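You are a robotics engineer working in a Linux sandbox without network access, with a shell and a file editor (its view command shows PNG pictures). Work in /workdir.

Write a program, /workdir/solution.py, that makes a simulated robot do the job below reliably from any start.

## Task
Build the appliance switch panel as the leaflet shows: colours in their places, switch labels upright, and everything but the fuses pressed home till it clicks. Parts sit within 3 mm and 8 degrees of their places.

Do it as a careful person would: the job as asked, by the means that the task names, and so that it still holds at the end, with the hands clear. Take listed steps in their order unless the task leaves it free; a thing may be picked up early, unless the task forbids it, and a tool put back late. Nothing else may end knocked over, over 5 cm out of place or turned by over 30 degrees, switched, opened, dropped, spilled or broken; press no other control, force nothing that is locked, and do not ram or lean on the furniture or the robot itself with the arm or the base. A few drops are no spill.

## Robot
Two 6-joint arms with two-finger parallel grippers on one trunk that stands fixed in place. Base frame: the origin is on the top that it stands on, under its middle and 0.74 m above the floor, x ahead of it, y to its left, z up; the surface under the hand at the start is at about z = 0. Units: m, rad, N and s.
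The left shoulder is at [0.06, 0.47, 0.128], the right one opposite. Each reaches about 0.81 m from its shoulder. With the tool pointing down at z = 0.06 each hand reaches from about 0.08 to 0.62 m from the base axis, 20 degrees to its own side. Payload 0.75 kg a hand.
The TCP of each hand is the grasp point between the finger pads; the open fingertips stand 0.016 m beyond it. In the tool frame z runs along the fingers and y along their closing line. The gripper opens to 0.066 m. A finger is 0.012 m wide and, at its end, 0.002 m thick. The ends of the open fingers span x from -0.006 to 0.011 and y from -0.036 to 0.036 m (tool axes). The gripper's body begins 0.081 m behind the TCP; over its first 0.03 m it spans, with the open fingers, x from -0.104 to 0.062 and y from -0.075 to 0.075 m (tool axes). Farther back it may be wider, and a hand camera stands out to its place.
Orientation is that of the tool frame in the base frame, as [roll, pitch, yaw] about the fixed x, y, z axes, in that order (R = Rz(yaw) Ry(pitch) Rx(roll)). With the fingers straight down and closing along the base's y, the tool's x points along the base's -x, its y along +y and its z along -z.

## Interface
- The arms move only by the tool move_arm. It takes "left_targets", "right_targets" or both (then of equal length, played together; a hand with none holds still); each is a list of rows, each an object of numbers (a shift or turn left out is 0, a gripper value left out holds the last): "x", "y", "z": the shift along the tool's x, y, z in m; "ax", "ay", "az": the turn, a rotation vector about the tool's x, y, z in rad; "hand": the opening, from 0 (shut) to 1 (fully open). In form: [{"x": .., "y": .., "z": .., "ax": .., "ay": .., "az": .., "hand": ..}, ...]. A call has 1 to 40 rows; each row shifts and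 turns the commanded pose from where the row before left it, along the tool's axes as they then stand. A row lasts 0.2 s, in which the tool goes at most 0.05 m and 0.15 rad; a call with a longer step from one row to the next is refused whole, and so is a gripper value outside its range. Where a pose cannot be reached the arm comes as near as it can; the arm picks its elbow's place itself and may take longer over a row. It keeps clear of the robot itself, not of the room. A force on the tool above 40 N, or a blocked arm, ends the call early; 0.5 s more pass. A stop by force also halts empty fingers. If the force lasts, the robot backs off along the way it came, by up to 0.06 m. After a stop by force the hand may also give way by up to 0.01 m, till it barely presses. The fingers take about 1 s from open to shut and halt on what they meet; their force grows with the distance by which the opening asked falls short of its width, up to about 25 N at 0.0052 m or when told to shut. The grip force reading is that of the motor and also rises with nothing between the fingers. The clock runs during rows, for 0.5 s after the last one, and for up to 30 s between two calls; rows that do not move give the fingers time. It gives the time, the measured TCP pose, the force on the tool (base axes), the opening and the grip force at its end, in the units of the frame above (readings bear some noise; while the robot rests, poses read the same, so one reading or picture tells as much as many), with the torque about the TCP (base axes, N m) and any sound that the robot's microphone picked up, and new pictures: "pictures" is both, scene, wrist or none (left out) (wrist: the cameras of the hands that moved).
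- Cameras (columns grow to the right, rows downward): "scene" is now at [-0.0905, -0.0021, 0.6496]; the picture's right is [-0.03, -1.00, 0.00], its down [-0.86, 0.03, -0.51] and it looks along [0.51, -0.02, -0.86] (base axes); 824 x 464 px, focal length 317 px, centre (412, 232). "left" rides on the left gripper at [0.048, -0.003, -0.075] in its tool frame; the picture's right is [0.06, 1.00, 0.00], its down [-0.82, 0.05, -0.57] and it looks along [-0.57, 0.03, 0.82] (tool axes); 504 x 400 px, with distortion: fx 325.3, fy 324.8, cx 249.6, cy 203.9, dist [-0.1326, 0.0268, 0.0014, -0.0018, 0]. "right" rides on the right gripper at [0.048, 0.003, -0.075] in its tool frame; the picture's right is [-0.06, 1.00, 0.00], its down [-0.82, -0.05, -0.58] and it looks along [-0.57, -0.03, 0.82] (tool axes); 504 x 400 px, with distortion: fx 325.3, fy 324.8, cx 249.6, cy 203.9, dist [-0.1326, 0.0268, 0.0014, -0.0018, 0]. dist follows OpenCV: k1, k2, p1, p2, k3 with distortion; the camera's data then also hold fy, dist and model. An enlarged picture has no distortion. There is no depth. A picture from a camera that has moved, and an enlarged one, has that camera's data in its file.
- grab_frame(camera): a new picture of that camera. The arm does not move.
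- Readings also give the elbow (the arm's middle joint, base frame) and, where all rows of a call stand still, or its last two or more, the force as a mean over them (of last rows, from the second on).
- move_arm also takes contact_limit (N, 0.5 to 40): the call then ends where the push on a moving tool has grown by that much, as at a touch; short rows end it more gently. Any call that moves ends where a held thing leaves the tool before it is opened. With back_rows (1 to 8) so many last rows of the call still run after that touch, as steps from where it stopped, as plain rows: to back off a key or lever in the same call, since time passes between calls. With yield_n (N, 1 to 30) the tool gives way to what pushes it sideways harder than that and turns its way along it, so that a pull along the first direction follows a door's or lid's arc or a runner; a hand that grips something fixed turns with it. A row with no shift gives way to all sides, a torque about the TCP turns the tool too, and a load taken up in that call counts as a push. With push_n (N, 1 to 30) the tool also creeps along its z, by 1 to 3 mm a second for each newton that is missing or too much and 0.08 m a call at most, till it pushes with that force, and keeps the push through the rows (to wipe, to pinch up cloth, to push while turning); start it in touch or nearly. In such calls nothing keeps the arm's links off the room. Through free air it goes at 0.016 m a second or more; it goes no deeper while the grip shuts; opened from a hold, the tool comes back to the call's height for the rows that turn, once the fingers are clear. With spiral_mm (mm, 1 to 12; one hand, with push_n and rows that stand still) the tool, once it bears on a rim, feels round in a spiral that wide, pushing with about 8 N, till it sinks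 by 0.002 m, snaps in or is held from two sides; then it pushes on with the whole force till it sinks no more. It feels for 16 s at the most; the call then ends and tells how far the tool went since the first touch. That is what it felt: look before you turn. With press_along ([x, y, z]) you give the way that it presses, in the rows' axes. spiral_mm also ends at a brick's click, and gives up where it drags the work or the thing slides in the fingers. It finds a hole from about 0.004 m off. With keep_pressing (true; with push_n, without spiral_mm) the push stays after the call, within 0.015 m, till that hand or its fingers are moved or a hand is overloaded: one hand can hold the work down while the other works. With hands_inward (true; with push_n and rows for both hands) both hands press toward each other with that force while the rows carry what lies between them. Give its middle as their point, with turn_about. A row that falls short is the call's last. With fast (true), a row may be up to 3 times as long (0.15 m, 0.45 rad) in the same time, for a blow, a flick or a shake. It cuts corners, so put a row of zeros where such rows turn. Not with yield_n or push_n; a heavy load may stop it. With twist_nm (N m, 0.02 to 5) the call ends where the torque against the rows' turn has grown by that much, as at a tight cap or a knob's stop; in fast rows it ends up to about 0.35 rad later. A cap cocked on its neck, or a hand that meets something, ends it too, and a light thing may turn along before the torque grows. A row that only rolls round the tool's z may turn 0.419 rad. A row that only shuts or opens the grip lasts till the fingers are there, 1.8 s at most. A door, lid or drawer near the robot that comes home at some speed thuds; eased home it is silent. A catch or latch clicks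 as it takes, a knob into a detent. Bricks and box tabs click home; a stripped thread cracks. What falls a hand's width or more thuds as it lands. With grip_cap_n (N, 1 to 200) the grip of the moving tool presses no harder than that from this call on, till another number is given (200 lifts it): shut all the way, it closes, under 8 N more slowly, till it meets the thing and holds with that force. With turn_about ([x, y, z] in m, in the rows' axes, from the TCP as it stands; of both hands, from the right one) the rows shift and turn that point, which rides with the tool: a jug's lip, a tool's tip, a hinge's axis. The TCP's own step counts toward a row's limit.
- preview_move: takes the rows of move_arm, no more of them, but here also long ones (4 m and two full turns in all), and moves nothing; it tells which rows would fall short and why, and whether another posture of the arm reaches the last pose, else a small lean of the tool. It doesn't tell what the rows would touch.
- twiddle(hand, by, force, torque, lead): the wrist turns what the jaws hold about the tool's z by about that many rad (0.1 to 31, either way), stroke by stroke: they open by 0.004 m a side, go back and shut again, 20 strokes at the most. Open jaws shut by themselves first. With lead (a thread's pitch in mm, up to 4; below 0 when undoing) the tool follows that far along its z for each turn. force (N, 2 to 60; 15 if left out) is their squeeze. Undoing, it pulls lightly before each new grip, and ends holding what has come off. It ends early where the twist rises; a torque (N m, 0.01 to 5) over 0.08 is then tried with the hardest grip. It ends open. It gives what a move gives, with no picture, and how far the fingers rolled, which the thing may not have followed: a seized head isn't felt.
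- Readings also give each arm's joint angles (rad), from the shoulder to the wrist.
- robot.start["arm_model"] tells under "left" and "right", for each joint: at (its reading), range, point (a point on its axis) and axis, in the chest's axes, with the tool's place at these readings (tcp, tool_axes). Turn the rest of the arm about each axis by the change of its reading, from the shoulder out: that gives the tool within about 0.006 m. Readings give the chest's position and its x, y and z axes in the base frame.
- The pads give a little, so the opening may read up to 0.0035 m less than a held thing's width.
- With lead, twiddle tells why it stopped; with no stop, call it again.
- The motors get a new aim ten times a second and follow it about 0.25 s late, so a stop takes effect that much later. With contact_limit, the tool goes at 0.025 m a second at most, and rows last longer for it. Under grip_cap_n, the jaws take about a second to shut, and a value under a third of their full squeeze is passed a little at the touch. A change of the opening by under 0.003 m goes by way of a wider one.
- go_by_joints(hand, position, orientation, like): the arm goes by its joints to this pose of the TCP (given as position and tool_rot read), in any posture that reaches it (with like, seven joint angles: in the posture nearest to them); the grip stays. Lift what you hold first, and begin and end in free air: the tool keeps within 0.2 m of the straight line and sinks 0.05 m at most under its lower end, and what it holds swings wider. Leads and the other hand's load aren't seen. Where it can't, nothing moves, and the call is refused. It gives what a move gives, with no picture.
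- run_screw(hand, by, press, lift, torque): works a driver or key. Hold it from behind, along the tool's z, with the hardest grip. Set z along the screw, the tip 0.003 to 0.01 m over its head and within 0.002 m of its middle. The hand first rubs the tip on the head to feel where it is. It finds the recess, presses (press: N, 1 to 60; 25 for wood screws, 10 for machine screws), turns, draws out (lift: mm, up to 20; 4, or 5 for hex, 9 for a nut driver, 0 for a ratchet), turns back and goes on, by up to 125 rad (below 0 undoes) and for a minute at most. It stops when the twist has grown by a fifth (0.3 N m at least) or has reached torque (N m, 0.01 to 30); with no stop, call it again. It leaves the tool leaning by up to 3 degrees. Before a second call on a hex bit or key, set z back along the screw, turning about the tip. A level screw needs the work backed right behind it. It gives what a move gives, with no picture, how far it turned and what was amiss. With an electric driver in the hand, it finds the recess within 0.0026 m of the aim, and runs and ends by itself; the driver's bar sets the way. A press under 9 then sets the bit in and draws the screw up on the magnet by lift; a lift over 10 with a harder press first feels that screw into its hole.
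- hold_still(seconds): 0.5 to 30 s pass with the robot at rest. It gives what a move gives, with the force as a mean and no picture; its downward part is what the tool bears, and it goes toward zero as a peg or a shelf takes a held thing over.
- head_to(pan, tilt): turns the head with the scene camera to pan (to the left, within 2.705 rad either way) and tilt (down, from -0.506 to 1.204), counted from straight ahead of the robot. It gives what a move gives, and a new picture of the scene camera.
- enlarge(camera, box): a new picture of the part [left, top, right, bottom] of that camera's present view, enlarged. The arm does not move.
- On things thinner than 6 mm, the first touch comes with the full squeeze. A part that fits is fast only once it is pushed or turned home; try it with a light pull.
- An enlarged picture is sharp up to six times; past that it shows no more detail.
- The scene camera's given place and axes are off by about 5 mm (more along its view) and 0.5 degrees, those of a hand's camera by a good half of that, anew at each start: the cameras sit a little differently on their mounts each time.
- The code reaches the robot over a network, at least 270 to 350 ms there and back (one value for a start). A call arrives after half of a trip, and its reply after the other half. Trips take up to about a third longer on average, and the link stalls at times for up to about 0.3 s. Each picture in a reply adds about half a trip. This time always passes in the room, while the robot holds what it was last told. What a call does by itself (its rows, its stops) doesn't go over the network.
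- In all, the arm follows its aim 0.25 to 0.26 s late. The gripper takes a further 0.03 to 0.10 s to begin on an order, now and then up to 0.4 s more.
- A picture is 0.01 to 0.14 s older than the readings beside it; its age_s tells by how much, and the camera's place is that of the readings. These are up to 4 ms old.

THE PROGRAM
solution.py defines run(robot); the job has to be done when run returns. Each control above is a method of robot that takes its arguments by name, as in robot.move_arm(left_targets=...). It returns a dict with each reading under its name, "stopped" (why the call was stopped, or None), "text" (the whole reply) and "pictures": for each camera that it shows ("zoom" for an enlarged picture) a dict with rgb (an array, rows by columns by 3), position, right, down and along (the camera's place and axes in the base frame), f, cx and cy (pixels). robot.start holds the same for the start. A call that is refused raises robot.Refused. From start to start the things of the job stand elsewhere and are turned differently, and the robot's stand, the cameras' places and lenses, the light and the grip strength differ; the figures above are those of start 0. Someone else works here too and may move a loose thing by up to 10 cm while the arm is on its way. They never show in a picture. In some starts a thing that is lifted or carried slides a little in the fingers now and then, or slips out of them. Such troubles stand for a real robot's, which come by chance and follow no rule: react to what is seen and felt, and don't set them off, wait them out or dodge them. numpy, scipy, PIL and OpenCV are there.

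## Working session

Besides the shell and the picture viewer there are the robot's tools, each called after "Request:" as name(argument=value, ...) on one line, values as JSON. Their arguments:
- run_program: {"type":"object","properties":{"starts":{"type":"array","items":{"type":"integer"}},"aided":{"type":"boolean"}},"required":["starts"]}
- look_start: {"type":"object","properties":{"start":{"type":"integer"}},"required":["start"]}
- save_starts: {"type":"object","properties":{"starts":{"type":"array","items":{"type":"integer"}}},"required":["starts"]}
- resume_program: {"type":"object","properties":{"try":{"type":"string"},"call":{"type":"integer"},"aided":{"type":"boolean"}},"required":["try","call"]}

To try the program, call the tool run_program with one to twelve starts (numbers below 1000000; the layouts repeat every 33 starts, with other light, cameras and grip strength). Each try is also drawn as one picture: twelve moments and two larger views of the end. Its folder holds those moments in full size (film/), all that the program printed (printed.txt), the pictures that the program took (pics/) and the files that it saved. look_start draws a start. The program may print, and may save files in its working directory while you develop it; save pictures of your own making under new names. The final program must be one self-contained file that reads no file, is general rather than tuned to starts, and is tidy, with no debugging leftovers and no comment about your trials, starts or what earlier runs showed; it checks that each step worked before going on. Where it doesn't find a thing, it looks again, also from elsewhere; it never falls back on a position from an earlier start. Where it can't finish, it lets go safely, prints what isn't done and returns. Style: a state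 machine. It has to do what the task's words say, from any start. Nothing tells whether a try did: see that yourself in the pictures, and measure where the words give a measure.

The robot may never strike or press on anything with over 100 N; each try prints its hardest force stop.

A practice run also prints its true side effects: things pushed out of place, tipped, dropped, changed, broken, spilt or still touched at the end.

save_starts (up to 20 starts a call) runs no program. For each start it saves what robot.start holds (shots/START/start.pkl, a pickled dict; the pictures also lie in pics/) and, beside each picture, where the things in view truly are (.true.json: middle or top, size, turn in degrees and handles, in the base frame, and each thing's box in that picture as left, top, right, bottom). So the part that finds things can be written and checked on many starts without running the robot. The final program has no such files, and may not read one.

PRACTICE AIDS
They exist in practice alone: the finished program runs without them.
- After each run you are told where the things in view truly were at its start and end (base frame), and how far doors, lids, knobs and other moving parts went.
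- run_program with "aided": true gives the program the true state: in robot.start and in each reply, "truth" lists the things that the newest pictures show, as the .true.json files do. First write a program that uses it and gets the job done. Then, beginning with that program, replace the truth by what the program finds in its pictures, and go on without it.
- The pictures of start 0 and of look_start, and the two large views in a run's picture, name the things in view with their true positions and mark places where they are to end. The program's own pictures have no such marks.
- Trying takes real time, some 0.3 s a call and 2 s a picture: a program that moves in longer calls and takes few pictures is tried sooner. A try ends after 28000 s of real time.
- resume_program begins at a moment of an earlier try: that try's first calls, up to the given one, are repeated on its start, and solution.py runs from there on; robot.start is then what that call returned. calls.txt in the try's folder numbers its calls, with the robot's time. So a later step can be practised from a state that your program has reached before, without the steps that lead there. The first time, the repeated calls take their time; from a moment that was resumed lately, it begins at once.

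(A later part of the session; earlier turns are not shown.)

View /workdir/dev/m.png

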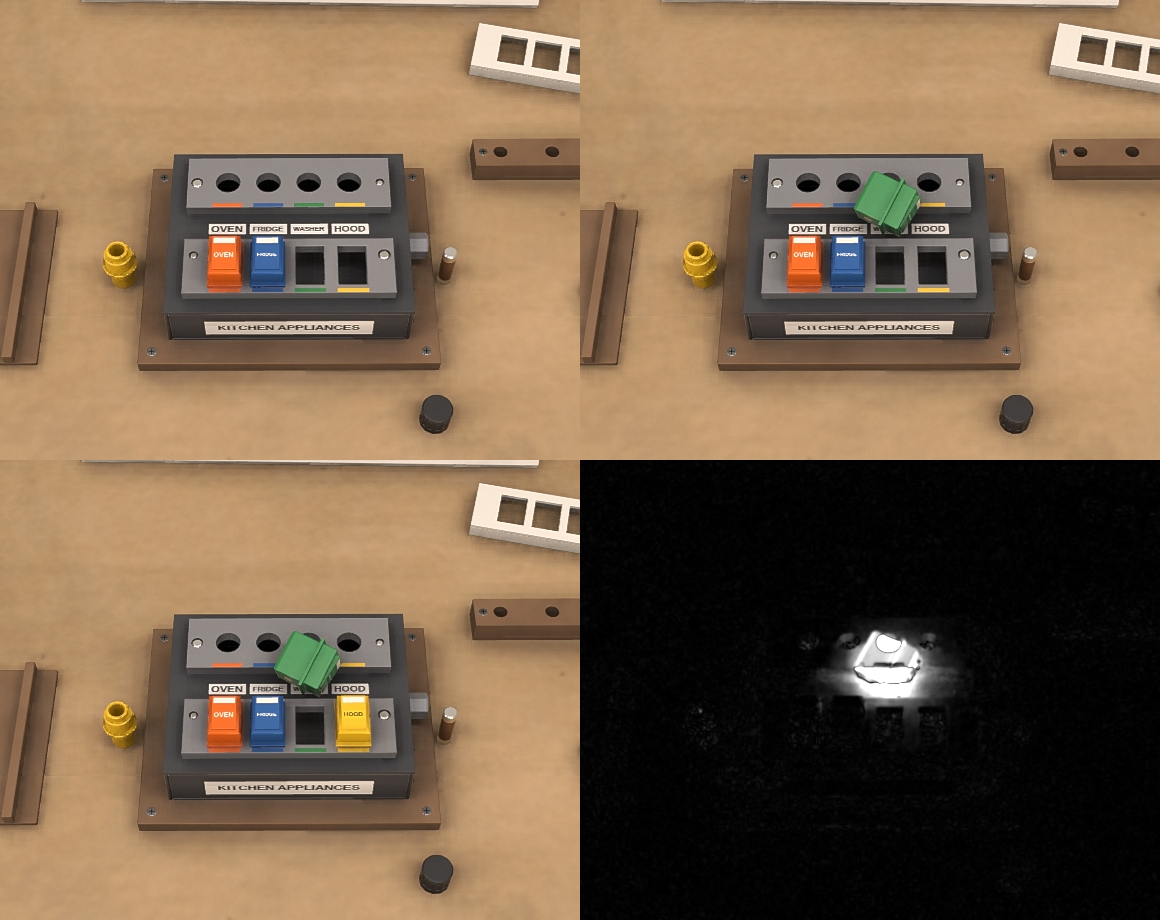

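```bash
cd /workdir && wc -l src/*.py solution.py && cat src/f_finder.py
```

```text
    80 src/a_geom.py
    45 src/b_kin.py
   397 src/c_vision.py
   159 src/d_parts.py
   100 src/e_kinds.py
   195 src/f_finder.py
   343 src/g_robot.py
   263 src/h_station.py
   225 src/i_plan.py
   601 src/j_job.py
  2559 solution.py
  4967 total
# ---------------------------------------------------------------- finding loose parts in a picture

TINTS = {"table": (0, 0), "plain": (-0.19, 0.28), "blue": (-0.61, 0.73), "green": (-0.85, -0.27),
         "yellow": (0.0, -1.0), "orange": (0.58, -0.58), "red": (0.9, 0.07), "brown": (0.19, -0.1)}
TINT = {name: index for index, name in enumerate(TINTS)}
BENCH = np.array([(-0.03, -0.70), (0.76, 0.58)])
GOOD = 0.6
ASKEW, FALLEN = 3 * DEG, 45 * DEG


def on_bench(points):
    return ((points[..., :2] > BENCH[0]) & (points[..., :2] < BENCH[1])).all(-1)


def lying(kind, side):
    """The pose in which a part rests on this side of it, with its middle over the origin."""
    rots = [turn(np.cross(EZ, side) * angle) for angle in np.arange(75, 105.1, 0.5) * DEG]
    lows = [((kind.corners - kind.centre) @ rot[2]).min() for rot in rots]
    rot = rots[np.argmax(lows)]
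    return pose(-rot @ kind.centre - EZ * max(lows), rot)


def rest_poses(kind, upset):
    """The ways in which a part may rest; one that has been upset may lean on something, lie on a side or on its head."""
    poses = [np.eye(4)] + [pose(EZ * RACK_TOP * MM)] * (kind in YOKES)
    if upset:
        poses.append(pose(EZ * 2 * MM, turn(EY * 1.1 * ASKEW)))
    if upset and not kind.long:
        poses += [lying(kind, turn(EZ * roll) @ EX) for roll in kind.turns(22.5 * DEG)]
        poses += [pose(EZ * kind.size, turn(EX * math.pi))] * (kind is not FUSE)
    return poses


class Finder:
    """Finds parts in one view by their colour against the table's, and by their edges."""

    def __init__(self, view, fixtures, hiding=()):
        self.view, self.blockers = view, [(shape, frame, 1 * MM) for shape, frame in hiding]
        width, height = view.size
        grid = np.mgrid[0:height + 8:8, 0:width + 8:8][::-1].transpose(1, 2, 0)
        bench = on_bench(view.on_level(grid.reshape(-1, 2), 0.0)).reshape(grid.shape[:2])
        self.hidden = view.outline(hiding, 2)
        self.free = bench.repeat(8, 0).repeat(8, 1)[:height, :width] & ~view.outline(fixtures, 3) & ~grown(self.hidden, 1)
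        logs = np.log(view.soft + 6)
        sample = logs[::3, ::3][self.free[::3, ::3]] if self.free[::3, ::3].sum() > 300 else logs.reshape(-1, 3)
        self.light = logs[..., 1] - np.median(sample[:, 1])
        self.chroma = logs[..., ::2] - logs[..., 1:2] - np.median(sample[:, ::2] - sample[:, 1:2], axis=0)
        self.tint = np.argmin([((self.chroma - np.float32(tint)) ** 2).sum(2) for tint in TINTS.values()], axis=0)
        self.tint[(self.tint == TINT["table"]) & (self.light < -1.1)] = TINT["plain"]
        self.tint[(self.tint == TINT["brown"]) & (self.light > -0.15)] = TINT["table"]

    def shows(self, pixels, point):
        """Which of these pixels look as far as the point without meeting anything known."""
        eye, shown = self.view.eye, ~self.hidden[pixels[:, 1], pixels[:, 0]]
        if not shown.all():
            ends = eye + self.view.rays(pixels[~shown]) * norm(point - eye)
            shown[~shown] = ~np.any([shape.hides(carry(inverse(frame), eye), carry(inverse(frame), ends), margin)
                                     for shape, frame, margin in self.blockers], axis=0)
        return shown

    def visible(self, part):
        """The share of a part that this view should show."""
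        points = carry(part.frame, part.kind.corners)
        pixels = self.view.project(points)
        inside = self.view.inside(pixels) & ((points - self.view.eye) @ self.view.frame[:3, 2] > 0.02)
        return self.shows(pixels[inside].astype(int), part.middle()).sum() / len(points)

    def fuse_colour(self, frame):
        axis = carry(frame, np.outer(np.linspace(10, 27, 18) * MM, EZ))
        sight = unit(self.view.eye - axis[0])
        facing = unit(sight - frame[:3, 2] * (sight @ frame[:3, 2]))
        side = np.cross(frame[:3, 2], facing)
        pixels = self.view.project(np.vstack([axis + (4.5 * facing + k * side) * MM for k in (-2, 0, 2)]))
        spots = np.round(pixels[self.view.inside(pixels)]).astype(int)
        u, v = spots[self.shows(spots, axis[9])].T
        if len(u) < 9 or norm(pixels[17] - pixels[0]) < 7 or sight @ facing < math.sin(16 * DEG):
            return None
        darker = self.light[v, u] <= np.percentile(self.light[v, u], 60)
        red = np.median(self.chroma[v, u, 0][darker])
        return "red" if red > 0.45 else "brown" if red > 0.12 else "black" if red < 0.07 else None

    def judge(self, kind, colour, fit, view, window):
        """A part for this fit, scored by its edges and by how well its colour fills its outline."""
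        inside = view.outline([(kind.shape, fit.frame)])
        core, halo = grown(inside, -1), grown(inside, 4) & ~grown(inside, 2) & self.free[window]
        core[core] = self.shows(np.argwhere(core)[:, ::-1] + (window[1].start, window[0].start), carry(fit.frame, kind.centre))
        if core.sum() < 12 or fit.count < 12:
            return Part(kind, colour, fit.frame)
        match, light = self.tint[window] == TINT.get(colour, TINT["plain"]), self.light[window]
        if kind is FUSE:
            match = (self.tint[window] == TINT["plain"]) & (light > -0.5)
        elif kind is CAP:
            match = match & (light < -0.2)
        elif kind.long:
            match = match & ((light > 0.15) == (kind in COVERS))
        wanted = 0.15 if kind is FUSE else 0.45 if kind.long else 0.7
        fill, spill = min(match[core].mean() / wanted, 1), match[halo].sum() / (halo.sum() + 10)
        colour = self.fuse_colour(fit.frame) if kind is FUSE else colour
        return Part(kind, colour, fit.frame, fit.share * fill * (1 - 0.7 * spill))

    def fit(self, kind, colour, starts, reach, lift=1 * MM, tip=0.3 * DEG):
        """The best part near these frames; reach, lift and tip tell how far off they may be."""
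        if lean(starts[0]) > ASKEW:
            lift, tip = 4 * MM, 6 * DEG
        middle = carry(starts[0], kind.centre)
        scale = self.view.scale(middle)
        view, window = self.view.crop(self.view.project(middle)[0], (norm(kind.size) * 0.7 + reach) * scale + 12)
        tried = sorted(((*slide(view, kind.shape, start, self.blockers, max(reach * scale, 4)), start)
                        for start in starts), key=lambda t: -t[0])
        parts = []
        for _, slid, start in tried[:3]:
            middle = carry(start, kind.centre)
            frame = shifted(start, view.on_level(view.project(carry(slid, kind.centre)), middle[2])[0] - middle)
            fit = refine([view], kind.shape, frame, belief((0.02, 0.02, lift), (tip, tip, 10 * DEG)), None, self.blockers)
            parts.append(self.judge(kind, colour, fit, view, window))
        return max(parts, key=lambda part: part.score)

    def claim(self, part):
        self.free &= ~self.view.outline([(part.kind.shape, part.frame)], 3)

    def blobs(self):
        """Patches that aren't table and aren't accounted for, the largest first: area, tint and pixels."""
        found = []
        for name in list(TINTS)[1:]:
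            mask = grown(grown((self.tint == TINT[name]) & self.free, -1), 1)
            count, labels, stats, middles = cv2.connectedComponentsWithStats(mask.astype(np.uint8))
            for k in range(1, count):
                left, top, width, height, size = stats[k]
                area = size / self.view.scale(self.view.on_level(middles[k], 0.02)[0]) ** 2 / MM ** 2
                if area > 25:
                    rows, columns = np.nonzero(labels[top:top + height, left:left + width] == k)
                    found.append((area, name, np.column_stack([columns + left, rows + top])))
        return sorted(found, key=lambda blob: -blob[0])

    def clutter(self):
        """Blocks that stand for the larger blobs which no part explains."""
        blocks = []
        for area, tint, pixels in self.blobs():
            if area > 250 and tint != "brown":
                height = min(1.1 * math.sqrt(area), 70)
                middle, size, yaw = cv2.minAreaRect(np.float32(self.view.on_level(pixels, height / 2 * MM)[:, :2] / MM))
                if min(size) > 9:
                    blocks.append((block_shape(size, 0, height), flat_pose(*np.array(middle) * MM, 0, yaw * DEG)))
        return blocks

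    def anyhow(self, kind, colour, pixels, reach, upset):
        """The best part that rests, in whatever way, where these pixels show it."""
        parts = []
        for rest in rest_poses(kind, upset):
            spots = self.view.on_level(pixels, carry(rest, kind.centre)[2])
            x, y, _ = spots.mean(0)
            yaws = kind.turns(5 * DEG if kind.long else 15 * DEG) if abs(rest[2, 2]) > 0.5 else np.arange(0, 360, 10) * DEG
            starts = [flat_pose(x, y, 0, yaw) @ rest for yaw in yaws]
            parts.append(self.fit(kind, colour, starts, reach + np.ptp(spots, axis=0).max() / 4))
        return max(parts, key=lambda part: part.score - 0.05 * (lean(part.frame) > ASKEW))

    def explain(self, area, tint, pixels, wanted, upset):
        """The best of the wanted parts for a blob."""
        if tint in CIRCUITS:
            options = [(SWITCH, tint), (BARREL, tint)] if area > 150 else []
        else:
            options = [(FUSE, None)] if area < 1200 else []
            options += [(CAP, "black")] if 100 < area < 3000 and tint == "plain" else []
            options += [(kind, "grey" if kind in YOKES else "white") for kind in YOKES + COVERS
                        if 1500 < area < 25000 and tint == "plain"]
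        parts = [self.anyhow(kind, colour, pixels, (16 if kind is FUSE else 6) * MM, kind in upset) for kind, colour in options
                 if any(count > 0 and k in kind.alike() and colour in (c, None) for (k, c), count in wanted.items())]
        return max(parts, key=lambda part: part.score, default=None)

    def find(self, known, wanted, upset):
        """The known parts that are still there or out of view, and those of the wanted that are new.

        The kind of a part that is gone from its place joins those that may have been upset."""
        parts = []
        for part in known:
            visible = self.visible(part)
            seen = self.fit(part.kind, part.colour, [part.frame], 8 * MM) if visible > 0.3 else None
            if seen and seen.score > GOOD - 0.1 and visible > 0.7:
                still = lean(part.frame) > ASKEW and norm(seen.middle() - part.middle()) < 3 * MM
                part.frame, part.colour = part.frame if still else seen.frame, part.colour or seen.colour
            elif visible > 0.7:
                upset.add(part.kind)
                continue
            parts.append(part)
            self.claim(part)
        wanted = wanted - Counter((part.kind, part.colour) for part in parts)
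        for _ in range(2):
            for area, tint, pixels in self.blobs():
                if self.free[pixels[:, 1], pixels[:, 0]].mean() > 0.9:
                    part = self.explain(area, tint, pixels, wanted, upset)
                    if part and part.score > GOOD and all(norm(part.middle() - p.middle()) > 9 * MM for p in parts):
                        parts.append(part)
                        wanted[part.kind, part.colour] -= 1
                        self.claim(part)
        return parts
```

```bash
cd /workdir && cat src/h_station.py
```

```text
# ---------------------------------------------------------------- looking and moving about

CLEAR = 0.155
ARM_NOISE = np.linalg.inv(belief(0.6 * MM, 0.15 * DEG))
LENS_NOISE = np.linalg.inv(belief(0.2 * MM, 0.15 * DEG))
JOINT_LOW = np.array([-2.9, -1.6, 0.56, -1.3, 0.25, -2.85])
JOINT_HIGH = np.array([2.9, 1.15, 2.9, 1.3, 2.05, 2.85])


def joints_for(arm, tool):
    """The joints for a tool frame, if they keep well within their ranges."""
    joints = solve_joints(arm.shoulder, tool)
    return joints if joints is not None and ((joints > JOINT_LOW) & (joints < JOINT_HIGH)).all() else None


def viewpoint(arm, target, yaw, tilt, distance, angle=25 * DEG):
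    """The tool frame that shows the target from that far, at this angle off the fingers' direction."""
    rot = tool_rot(yaw, tilt)
    return pose(target - rot @ (arm.mount[:3, 3] + distance * np.array([-math.sin(angle), 0, math.cos(angle)])), rot)


def raised(arm, tool, height):
    """The tool frame lifted to this height, and drawn toward the shoulder where the arm is too short for that."""
    out = shifted(tool, EZ * max(height - tool[2, 3], 0))
    inward = unit((arm.shoulder - tool[:3, 3]) * (1, 1, 0))
    while norm(out[:3, 3] - HAND * out[:3, 2] - arm.shoulder) > 0.597:
        out = shifted(out, 3 * MM * inward)
    return out


def ascent(arm, tool, berth):
    """The stops on the way up from a tool frame; higher up, the tool keeps this berth from the arm's own turret."""
    out = (tool[:3, 3] - arm.shoulder) * (1, 1, 0)
    if norm(out) < berth:
        low = raised(arm, tool, 0.062)
        wide = raised(arm, shifted(low, unit(out) * berth - out), 0.09)
        return [tool, low, wide, raised(arm, wide, CLEAR)]
    rise, top = raised(arm, tool, min(tool[2, 3] + 0.05, CLEAR)), raised(arm, tool, CLEAR)
    return [tool, rise, top] if norm((top - rise)[:2, 3]) > 5 * MM else [tool, top]


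def pixel_reach(view, frame, trust):
    """How far in the picture a frame this well known may lie from where it is expected."""
    spread = np.linalg.inv(trust)[:3, :3]
    side = view.frame[:3, :2]
    return 3 * math.sqrt(np.trace(side.T @ spread @ side) / 2) * view.focal[0] / norm(frame[:3, 3] - view.eye)


def clearance(points, things, limit=30 * MM):
    """How far each point, in an array of any shape, lies from the table and the things."""
    flat = points.reshape(-1, 3)
    out = np.minimum(flat[:, 2] + 5 * MM, limit)
    for shape, frame in things:
        radius = np.linalg.norm(np.vstack(shape.corners), axis=1).max() + limit
        near = np.flatnonzero((np.abs(flat[:, 0] - frame[0, 3]) < radius) & (np.abs(flat[:, 1] - frame[1, 3]) < radius))
        out[near] = np.minimum(out[near], shape.distance(carry(inverse(frame), flat[near]), limit))
    return out.reshape(points.shape[:-1])


def hand_room(tools, opening, things, lifts=(0,)):
    """For each tool frame, lifted by each of the lifts, the least clearance of the fingers and of the body."""
    tools = np.array(tools).reshape(-1, 4, 4)
    rooms = []
    for points in hand_points(opening):
        placed = points @ tools[:, :3, :3].transpose(0, 2, 1) + tools[:, None, :3, 3]
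        rooms.append(np.min([clearance(placed + EZ * lift, things).min(1) for lift in lifts], axis=0))
    return rooms


def spot_shape(view, shape, starts, height):
    """Looks for a fixed thing that stands level at this height, near any of the starts."""
    tried = sorted((slide(view, shape, start, (), 24) for start in starts), key=lambda t: -t[0])
    fits = []
    for _, frame in tried[:6]:
        x, y, z = view.on_level(view.project(frame[:3, 3]), height)[0]
        fits.append(search([view], shape, flat_pose(x, y, z, heading(frame)), belief((0.02, 0.02, 0.003), (0.004, 0.01, 0.1)),
                           8, rolls=np.arange(-3, 4, 3) * DEG, keep=1))
    return max(fits, key=lambda fit: fit.share)


class Station:
    """Both arms, the cameras, the panel as far as it is built and what lies round it."""

    def __init__(self, robot):
        self.link = Link(robot)
        self.calibration = Calibration()
        self.arms = [Arm(self.link, self.calibration, side) for side in SIDES]
        self.panel = housing_shape()
        self.fixtures, self.parts, self.clutter, self.ghosts, self.upset = {}, [], [], [], set()
        self.overview = None

    def housing(self):
        return self.calibration.housing()

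    def fixed_things(self):
        return [(self.panel, self.housing()), *MAST, *self.arms[0].foot(), *self.arms[1].foot()]

    def obstacles(self, without=None):
        return (self.fixed_things() + list(self.fixtures.values()) + self.clutter
                + [(part.kind.shape, part.frame) for part in self.parts if part is not without])

    # moving

    def route(self, arm, goal, pace=0.04, berth=0.0):
        """Up, across and down to the goal."""
        stops = ascent(arm, arm.tool(), berth) + ascent(arm, goal, berth)[::-1]
        frames = []
        for start, end in zip(stops, stops[1:]):
            if norm(gap(start, end)) > 1 * MM:
                frames += arm.glide(start, end, pace, around=min(start[2, 3], end[2, 3]) > CLEAR - 1 * MM)
        return frames or [goal]

    def travel(self, arm, goal, pace=0.04, berth=0.0, **options):
        for other in self.arms:
            if other is not arm:
                self.park(other)
        arm.rebase()
        return arm.follow(self.route(arm, goal, pace, berth), **options)

    def park(self, arm):
        yaw = math.copysign(35 * DEG, arm.shoulder[1])
        spot = pose(arm.shoulder + np.array([0.27 * math.cos(yaw), 0.27 * math.sin(yaw), 0.09]), tool_rot(yaw))
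        for _ in range(3):
            arm.rebase()
            if norm(gap(arm.tool(), spot)[:3]) > 0.04:
                arm.follow(self.route(arm, spot, 0.05))

    # calibrating

    def scene_view(self, picture):
        return View(picture, self.calibration.scene(camera_frame(picture)))

    def zoom(self, box):
        return self.link.call("enlarge", camera="scene", box=[float(edge) for edge in box])["pictures"]["zoom"]

    def find_housing(self, tilt):
        """Finds the housing with the scene camera, and learns from it how that camera sits."""
        cal = self.calibration
        self.overview = self.link.call("head_to", pan=0.0, tilt=tilt)["pictures"]["scene"]
        view = self.scene_view(self.overview)
        starts = [flat_pose(x, y, DECK * MM, yaw * DEG) for x in (0.2, 0.28, 0.36, 0.44)
                  for y in np.arange(-0.24, 0.25, 0.08) for yaw in (-5, 0, 5)]
        rough = spot_shape(view, self.panel, starts, DECK * MM)
        if rough.share < 0.5:
            return False
        cal.state[36:38] = rough.frame[:2, 3]
        middle = view.project(rough.frame[:3, 3])[0]
        picture = self.zoom(np.r_[middle - view.size / 7, middle + view.size / 7])
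        view, given = self.scene_view(picture), camera_frame(picture)
        frame, slopes, trust = cal.expect(
            lambda state: view.frame @ inverse(cal.scene(given, state)) @ cal.housing(state), LENS_NOISE)
        fit = search([view], self.panel, rough.frame, trust, 16)
        if fit.share > 0.6:
            cal.learn(frame, slopes, fit, LENS_NOISE)
        return fit.share > 0.6

    def find_fixtures(self):
        """Finds the leaflet and the fuse rack, which the hands must keep clear of."""
        view, (x, y, _) = self.scene_view(self.overview), self.housing()[:3, 3]
        for name, shape, xs, ys, yaws in (
                ("leaflet", leaflet_shape(), (0.15, 0.25, 0.35, 0.45), np.arange(-0.3, 0.31, 0.1), (-6, -3, 0, 3, 6)),
                ("fuse rack", fuse_rack_shape(), (0.02, 0.1, 0.18), (-0.3, -0.23), (0,))):
            fit = spot_shape(view, shape, [flat_pose(x + a, y + b, 0, c * DEG) for a, b, c in product(xs, ys, yaws)], 0.0)
            if fit.share > 0.5:
                self.fixtures[name] = (shape, flat_pose(*fit.frame[:2, 3], 0, heading(fit.frame)))

    def see_fingers(self, arm, view):
        """Learns from the fingertips in a view how the camera sits on the hand."""
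        cal = self.calibration
        frame, slopes, trust = cal.expect(lambda state: view.frame @ inverse(cal.mount(arm, state)), LENS_NOISE)
        reach, shape = pixel_reach(view, frame, trust), finger_shape(arm.opening())
        fit = search([view], shape, frame, trust, max(reach, 6), depths=np.arange(-14, 15, 2) * MM if reach > 12 else (0,))
        if fit.share > 0.6:
            cal.learn(frame, slopes, fit, LENS_NOISE)
        return fit.share > 0.6

    def see_panel(self, arm, view, hiding=()):
        """Finds the panel in a hand's view and learns from it; returns its frame as the arm now reckons, or None."""
        cal, joints = self.calibration, arm.joints()
        frame, slopes, trust = cal.expect(lambda state: view.frame @ inverse(
            cal.tool(arm, joints, state) @ cal.mount(arm, state)) @ cal.housing(state), ARM_NOISE)
        reach = pixel_reach(view, frame, trust)
        blockers, wide = [(*thing, 1 * MM) for thing in (arm.jaws(), *hiding)], reach > 16
        fit = search([view], self.panel, frame, trust / 4, max(reach, 8), blockers, keep=3 if wide else 1,
                     rolls=np.arange(-4, 5, 2) * DEG if wide else (0,), depths=(-12 * MM, 0, 12 * MM) if wide else (0,))
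        if fit.share < 0.55:
            return None
        seen = inverse(view.frame) @ fit.frame
        cal.learn(frame, slopes, fit, ARM_NOISE)
        view.frame = arm.tool() @ cal.mount(arm)
        return view.frame @ seen

    def calibrate(self, arm):
        """Shows the hand's camera its fingers and the housing; tells whether it saw enough of both."""
        sign = -math.copysign(1, arm.shoulder[1])
        bare = pose(arm.shoulder + (0.27, 0, 0.02), tool_rot(0, -10 * DEG))
        fingers = sum(self.see_fingers(arm, self.travel(arm, bare, hand=opening, still=4, picture=True))
                      for opening in (0.055, 0.036, 0.016))
        panels = 0
        for yaw, tilt, distance in ((60, 10, 0.24), (90, 25, 0.19), (135, 10, 0.2), (90, -5, 0.2), (20, 5, 0.2),
                                    (-20, -5, 0.2), (60, 30, 0.2), (90, 10, 0.17)):
            goal = raised(arm, viewpoint(arm, self.housing()[:3, 3], sign * yaw * DEG, tilt * DEG, distance), 0.11)
            if hand_room(goal, OPEN, self.obstacles())[1][0] > 25 * MM:
                panels += self.see_panel(arm, self.travel(arm, goal, hand=OPEN, still=1, picture=True)) is not None
        return fingers >= 2 and panels >= 3

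    # surveying

    def bench_view(self):
        """The bench as the scene camera shows it, put together from enlarged pieces."""
        plain = self.scene_view(self.overview)
        width, height = plain.size
        rows = plain.project([(BENCH[1, 0], 0, 0.04), (BENCH[0, 0] + 0.02, 0, 0)])[:, 1]
        tall = min(max(np.ptp(rows) / 2, height / 3 + 1), height / 2)
        wide, zoom = tall * width / height, height / tall
        top = np.clip(rows.mean() - tall, 0, height - 2 * tall)
        whole = dict(self.overview, f=self.overview["f"] * zoom, cx=self.overview["cx"] * zoom,
                     cy=(self.overview["cy"] - top) * zoom, rgb=np.zeros((2 * height, round(width * zoom), 3), np.uint8))
        for upper, left in product((top, top + tall), np.linspace(0, width - wide, 3)):
            piece = self.zoom((left, upper, left + wide, upper + tall))
            scale = whole["f"] / piece["f"]
            place = [(scale, 0, whole["cx"] - 0.5 - scale * (piece["cx"] - 0.5)),
                     (0, scale, whole["cy"] - 0.5 - scale * (piece["cy"] - 0.5))]
            size = whole["rgb"].shape[1::-1]
            covered = cv2.warpAffine(np.ones((height, width), np.uint8), np.array(place), size, flags=cv2.INTER_NEAREST)
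            pasted = cv2.warpAffine(np.ascontiguousarray(piece["rgb"]), np.array(place), size, borderMode=cv2.BORDER_REPLICATE)
            whole["rgb"][covered > 0] = pasted[covered > 0]
        return self.scene_view(whole)

    def finder(self, view, hiding):
        bare = [thing for name, thing in self.fixtures.items() if name == "leaflet" or not self.upset]
        finder = Finder(view, bare, self.fixed_things() + hiding)
        for ghost in self.ghosts:
            finder.claim(ghost)
        return finder

    def forget(self, part):
        """Drops a part that isn't where it seemed to be, and passes over that spot for a while."""
        self.parts.remove(part)
        self.ghosts.append(part)
        self.upset.add(part.kind)

    def survey(self, wanted):
        """Looks over the bench with both arms out of the way."""
        for arm in self.arms:
            self.park(arm)
        finder = self.finder(self.bench_view(), self.arms[0].limbs() + self.arms[1].limbs())
        self.parts = finder.find(self.parts, wanted, self.upset)
        racked = [part.middle() for part in self.parts if part.kind in YOKES and part.middle()[2] > RACK_TOP * MM]
        if racked and "yoke rack" not in self.fixtures:
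            self.fixtures["yoke rack"] = (yoke_rack_shape(), flat_pose(*np.mean(racked, axis=0)[:2]))
        finder.free &= ~finder.view.outline(self.fixtures.values(), 3)
        self.clutter = finder.clutter()

    def hand_survey(self, arm, view, spot, wanted):
        """Looks over the bench round a spot with a hand's camera."""
        finder = self.finder(view, [arm.jaws()])
        far = [part for part in self.parts if norm(part.middle() - spot) > 0.1]
        finder.free &= view.outline([(block_shape(220, 0, 45), pose(spot))])
        for part in far:
            finder.claim(part)
        near = [part for part in self.parts if part not in far]
        self.parts = far + finder.find(near, wanted - Counter((part.kind, part.colour) for part in far), self.upset)
```

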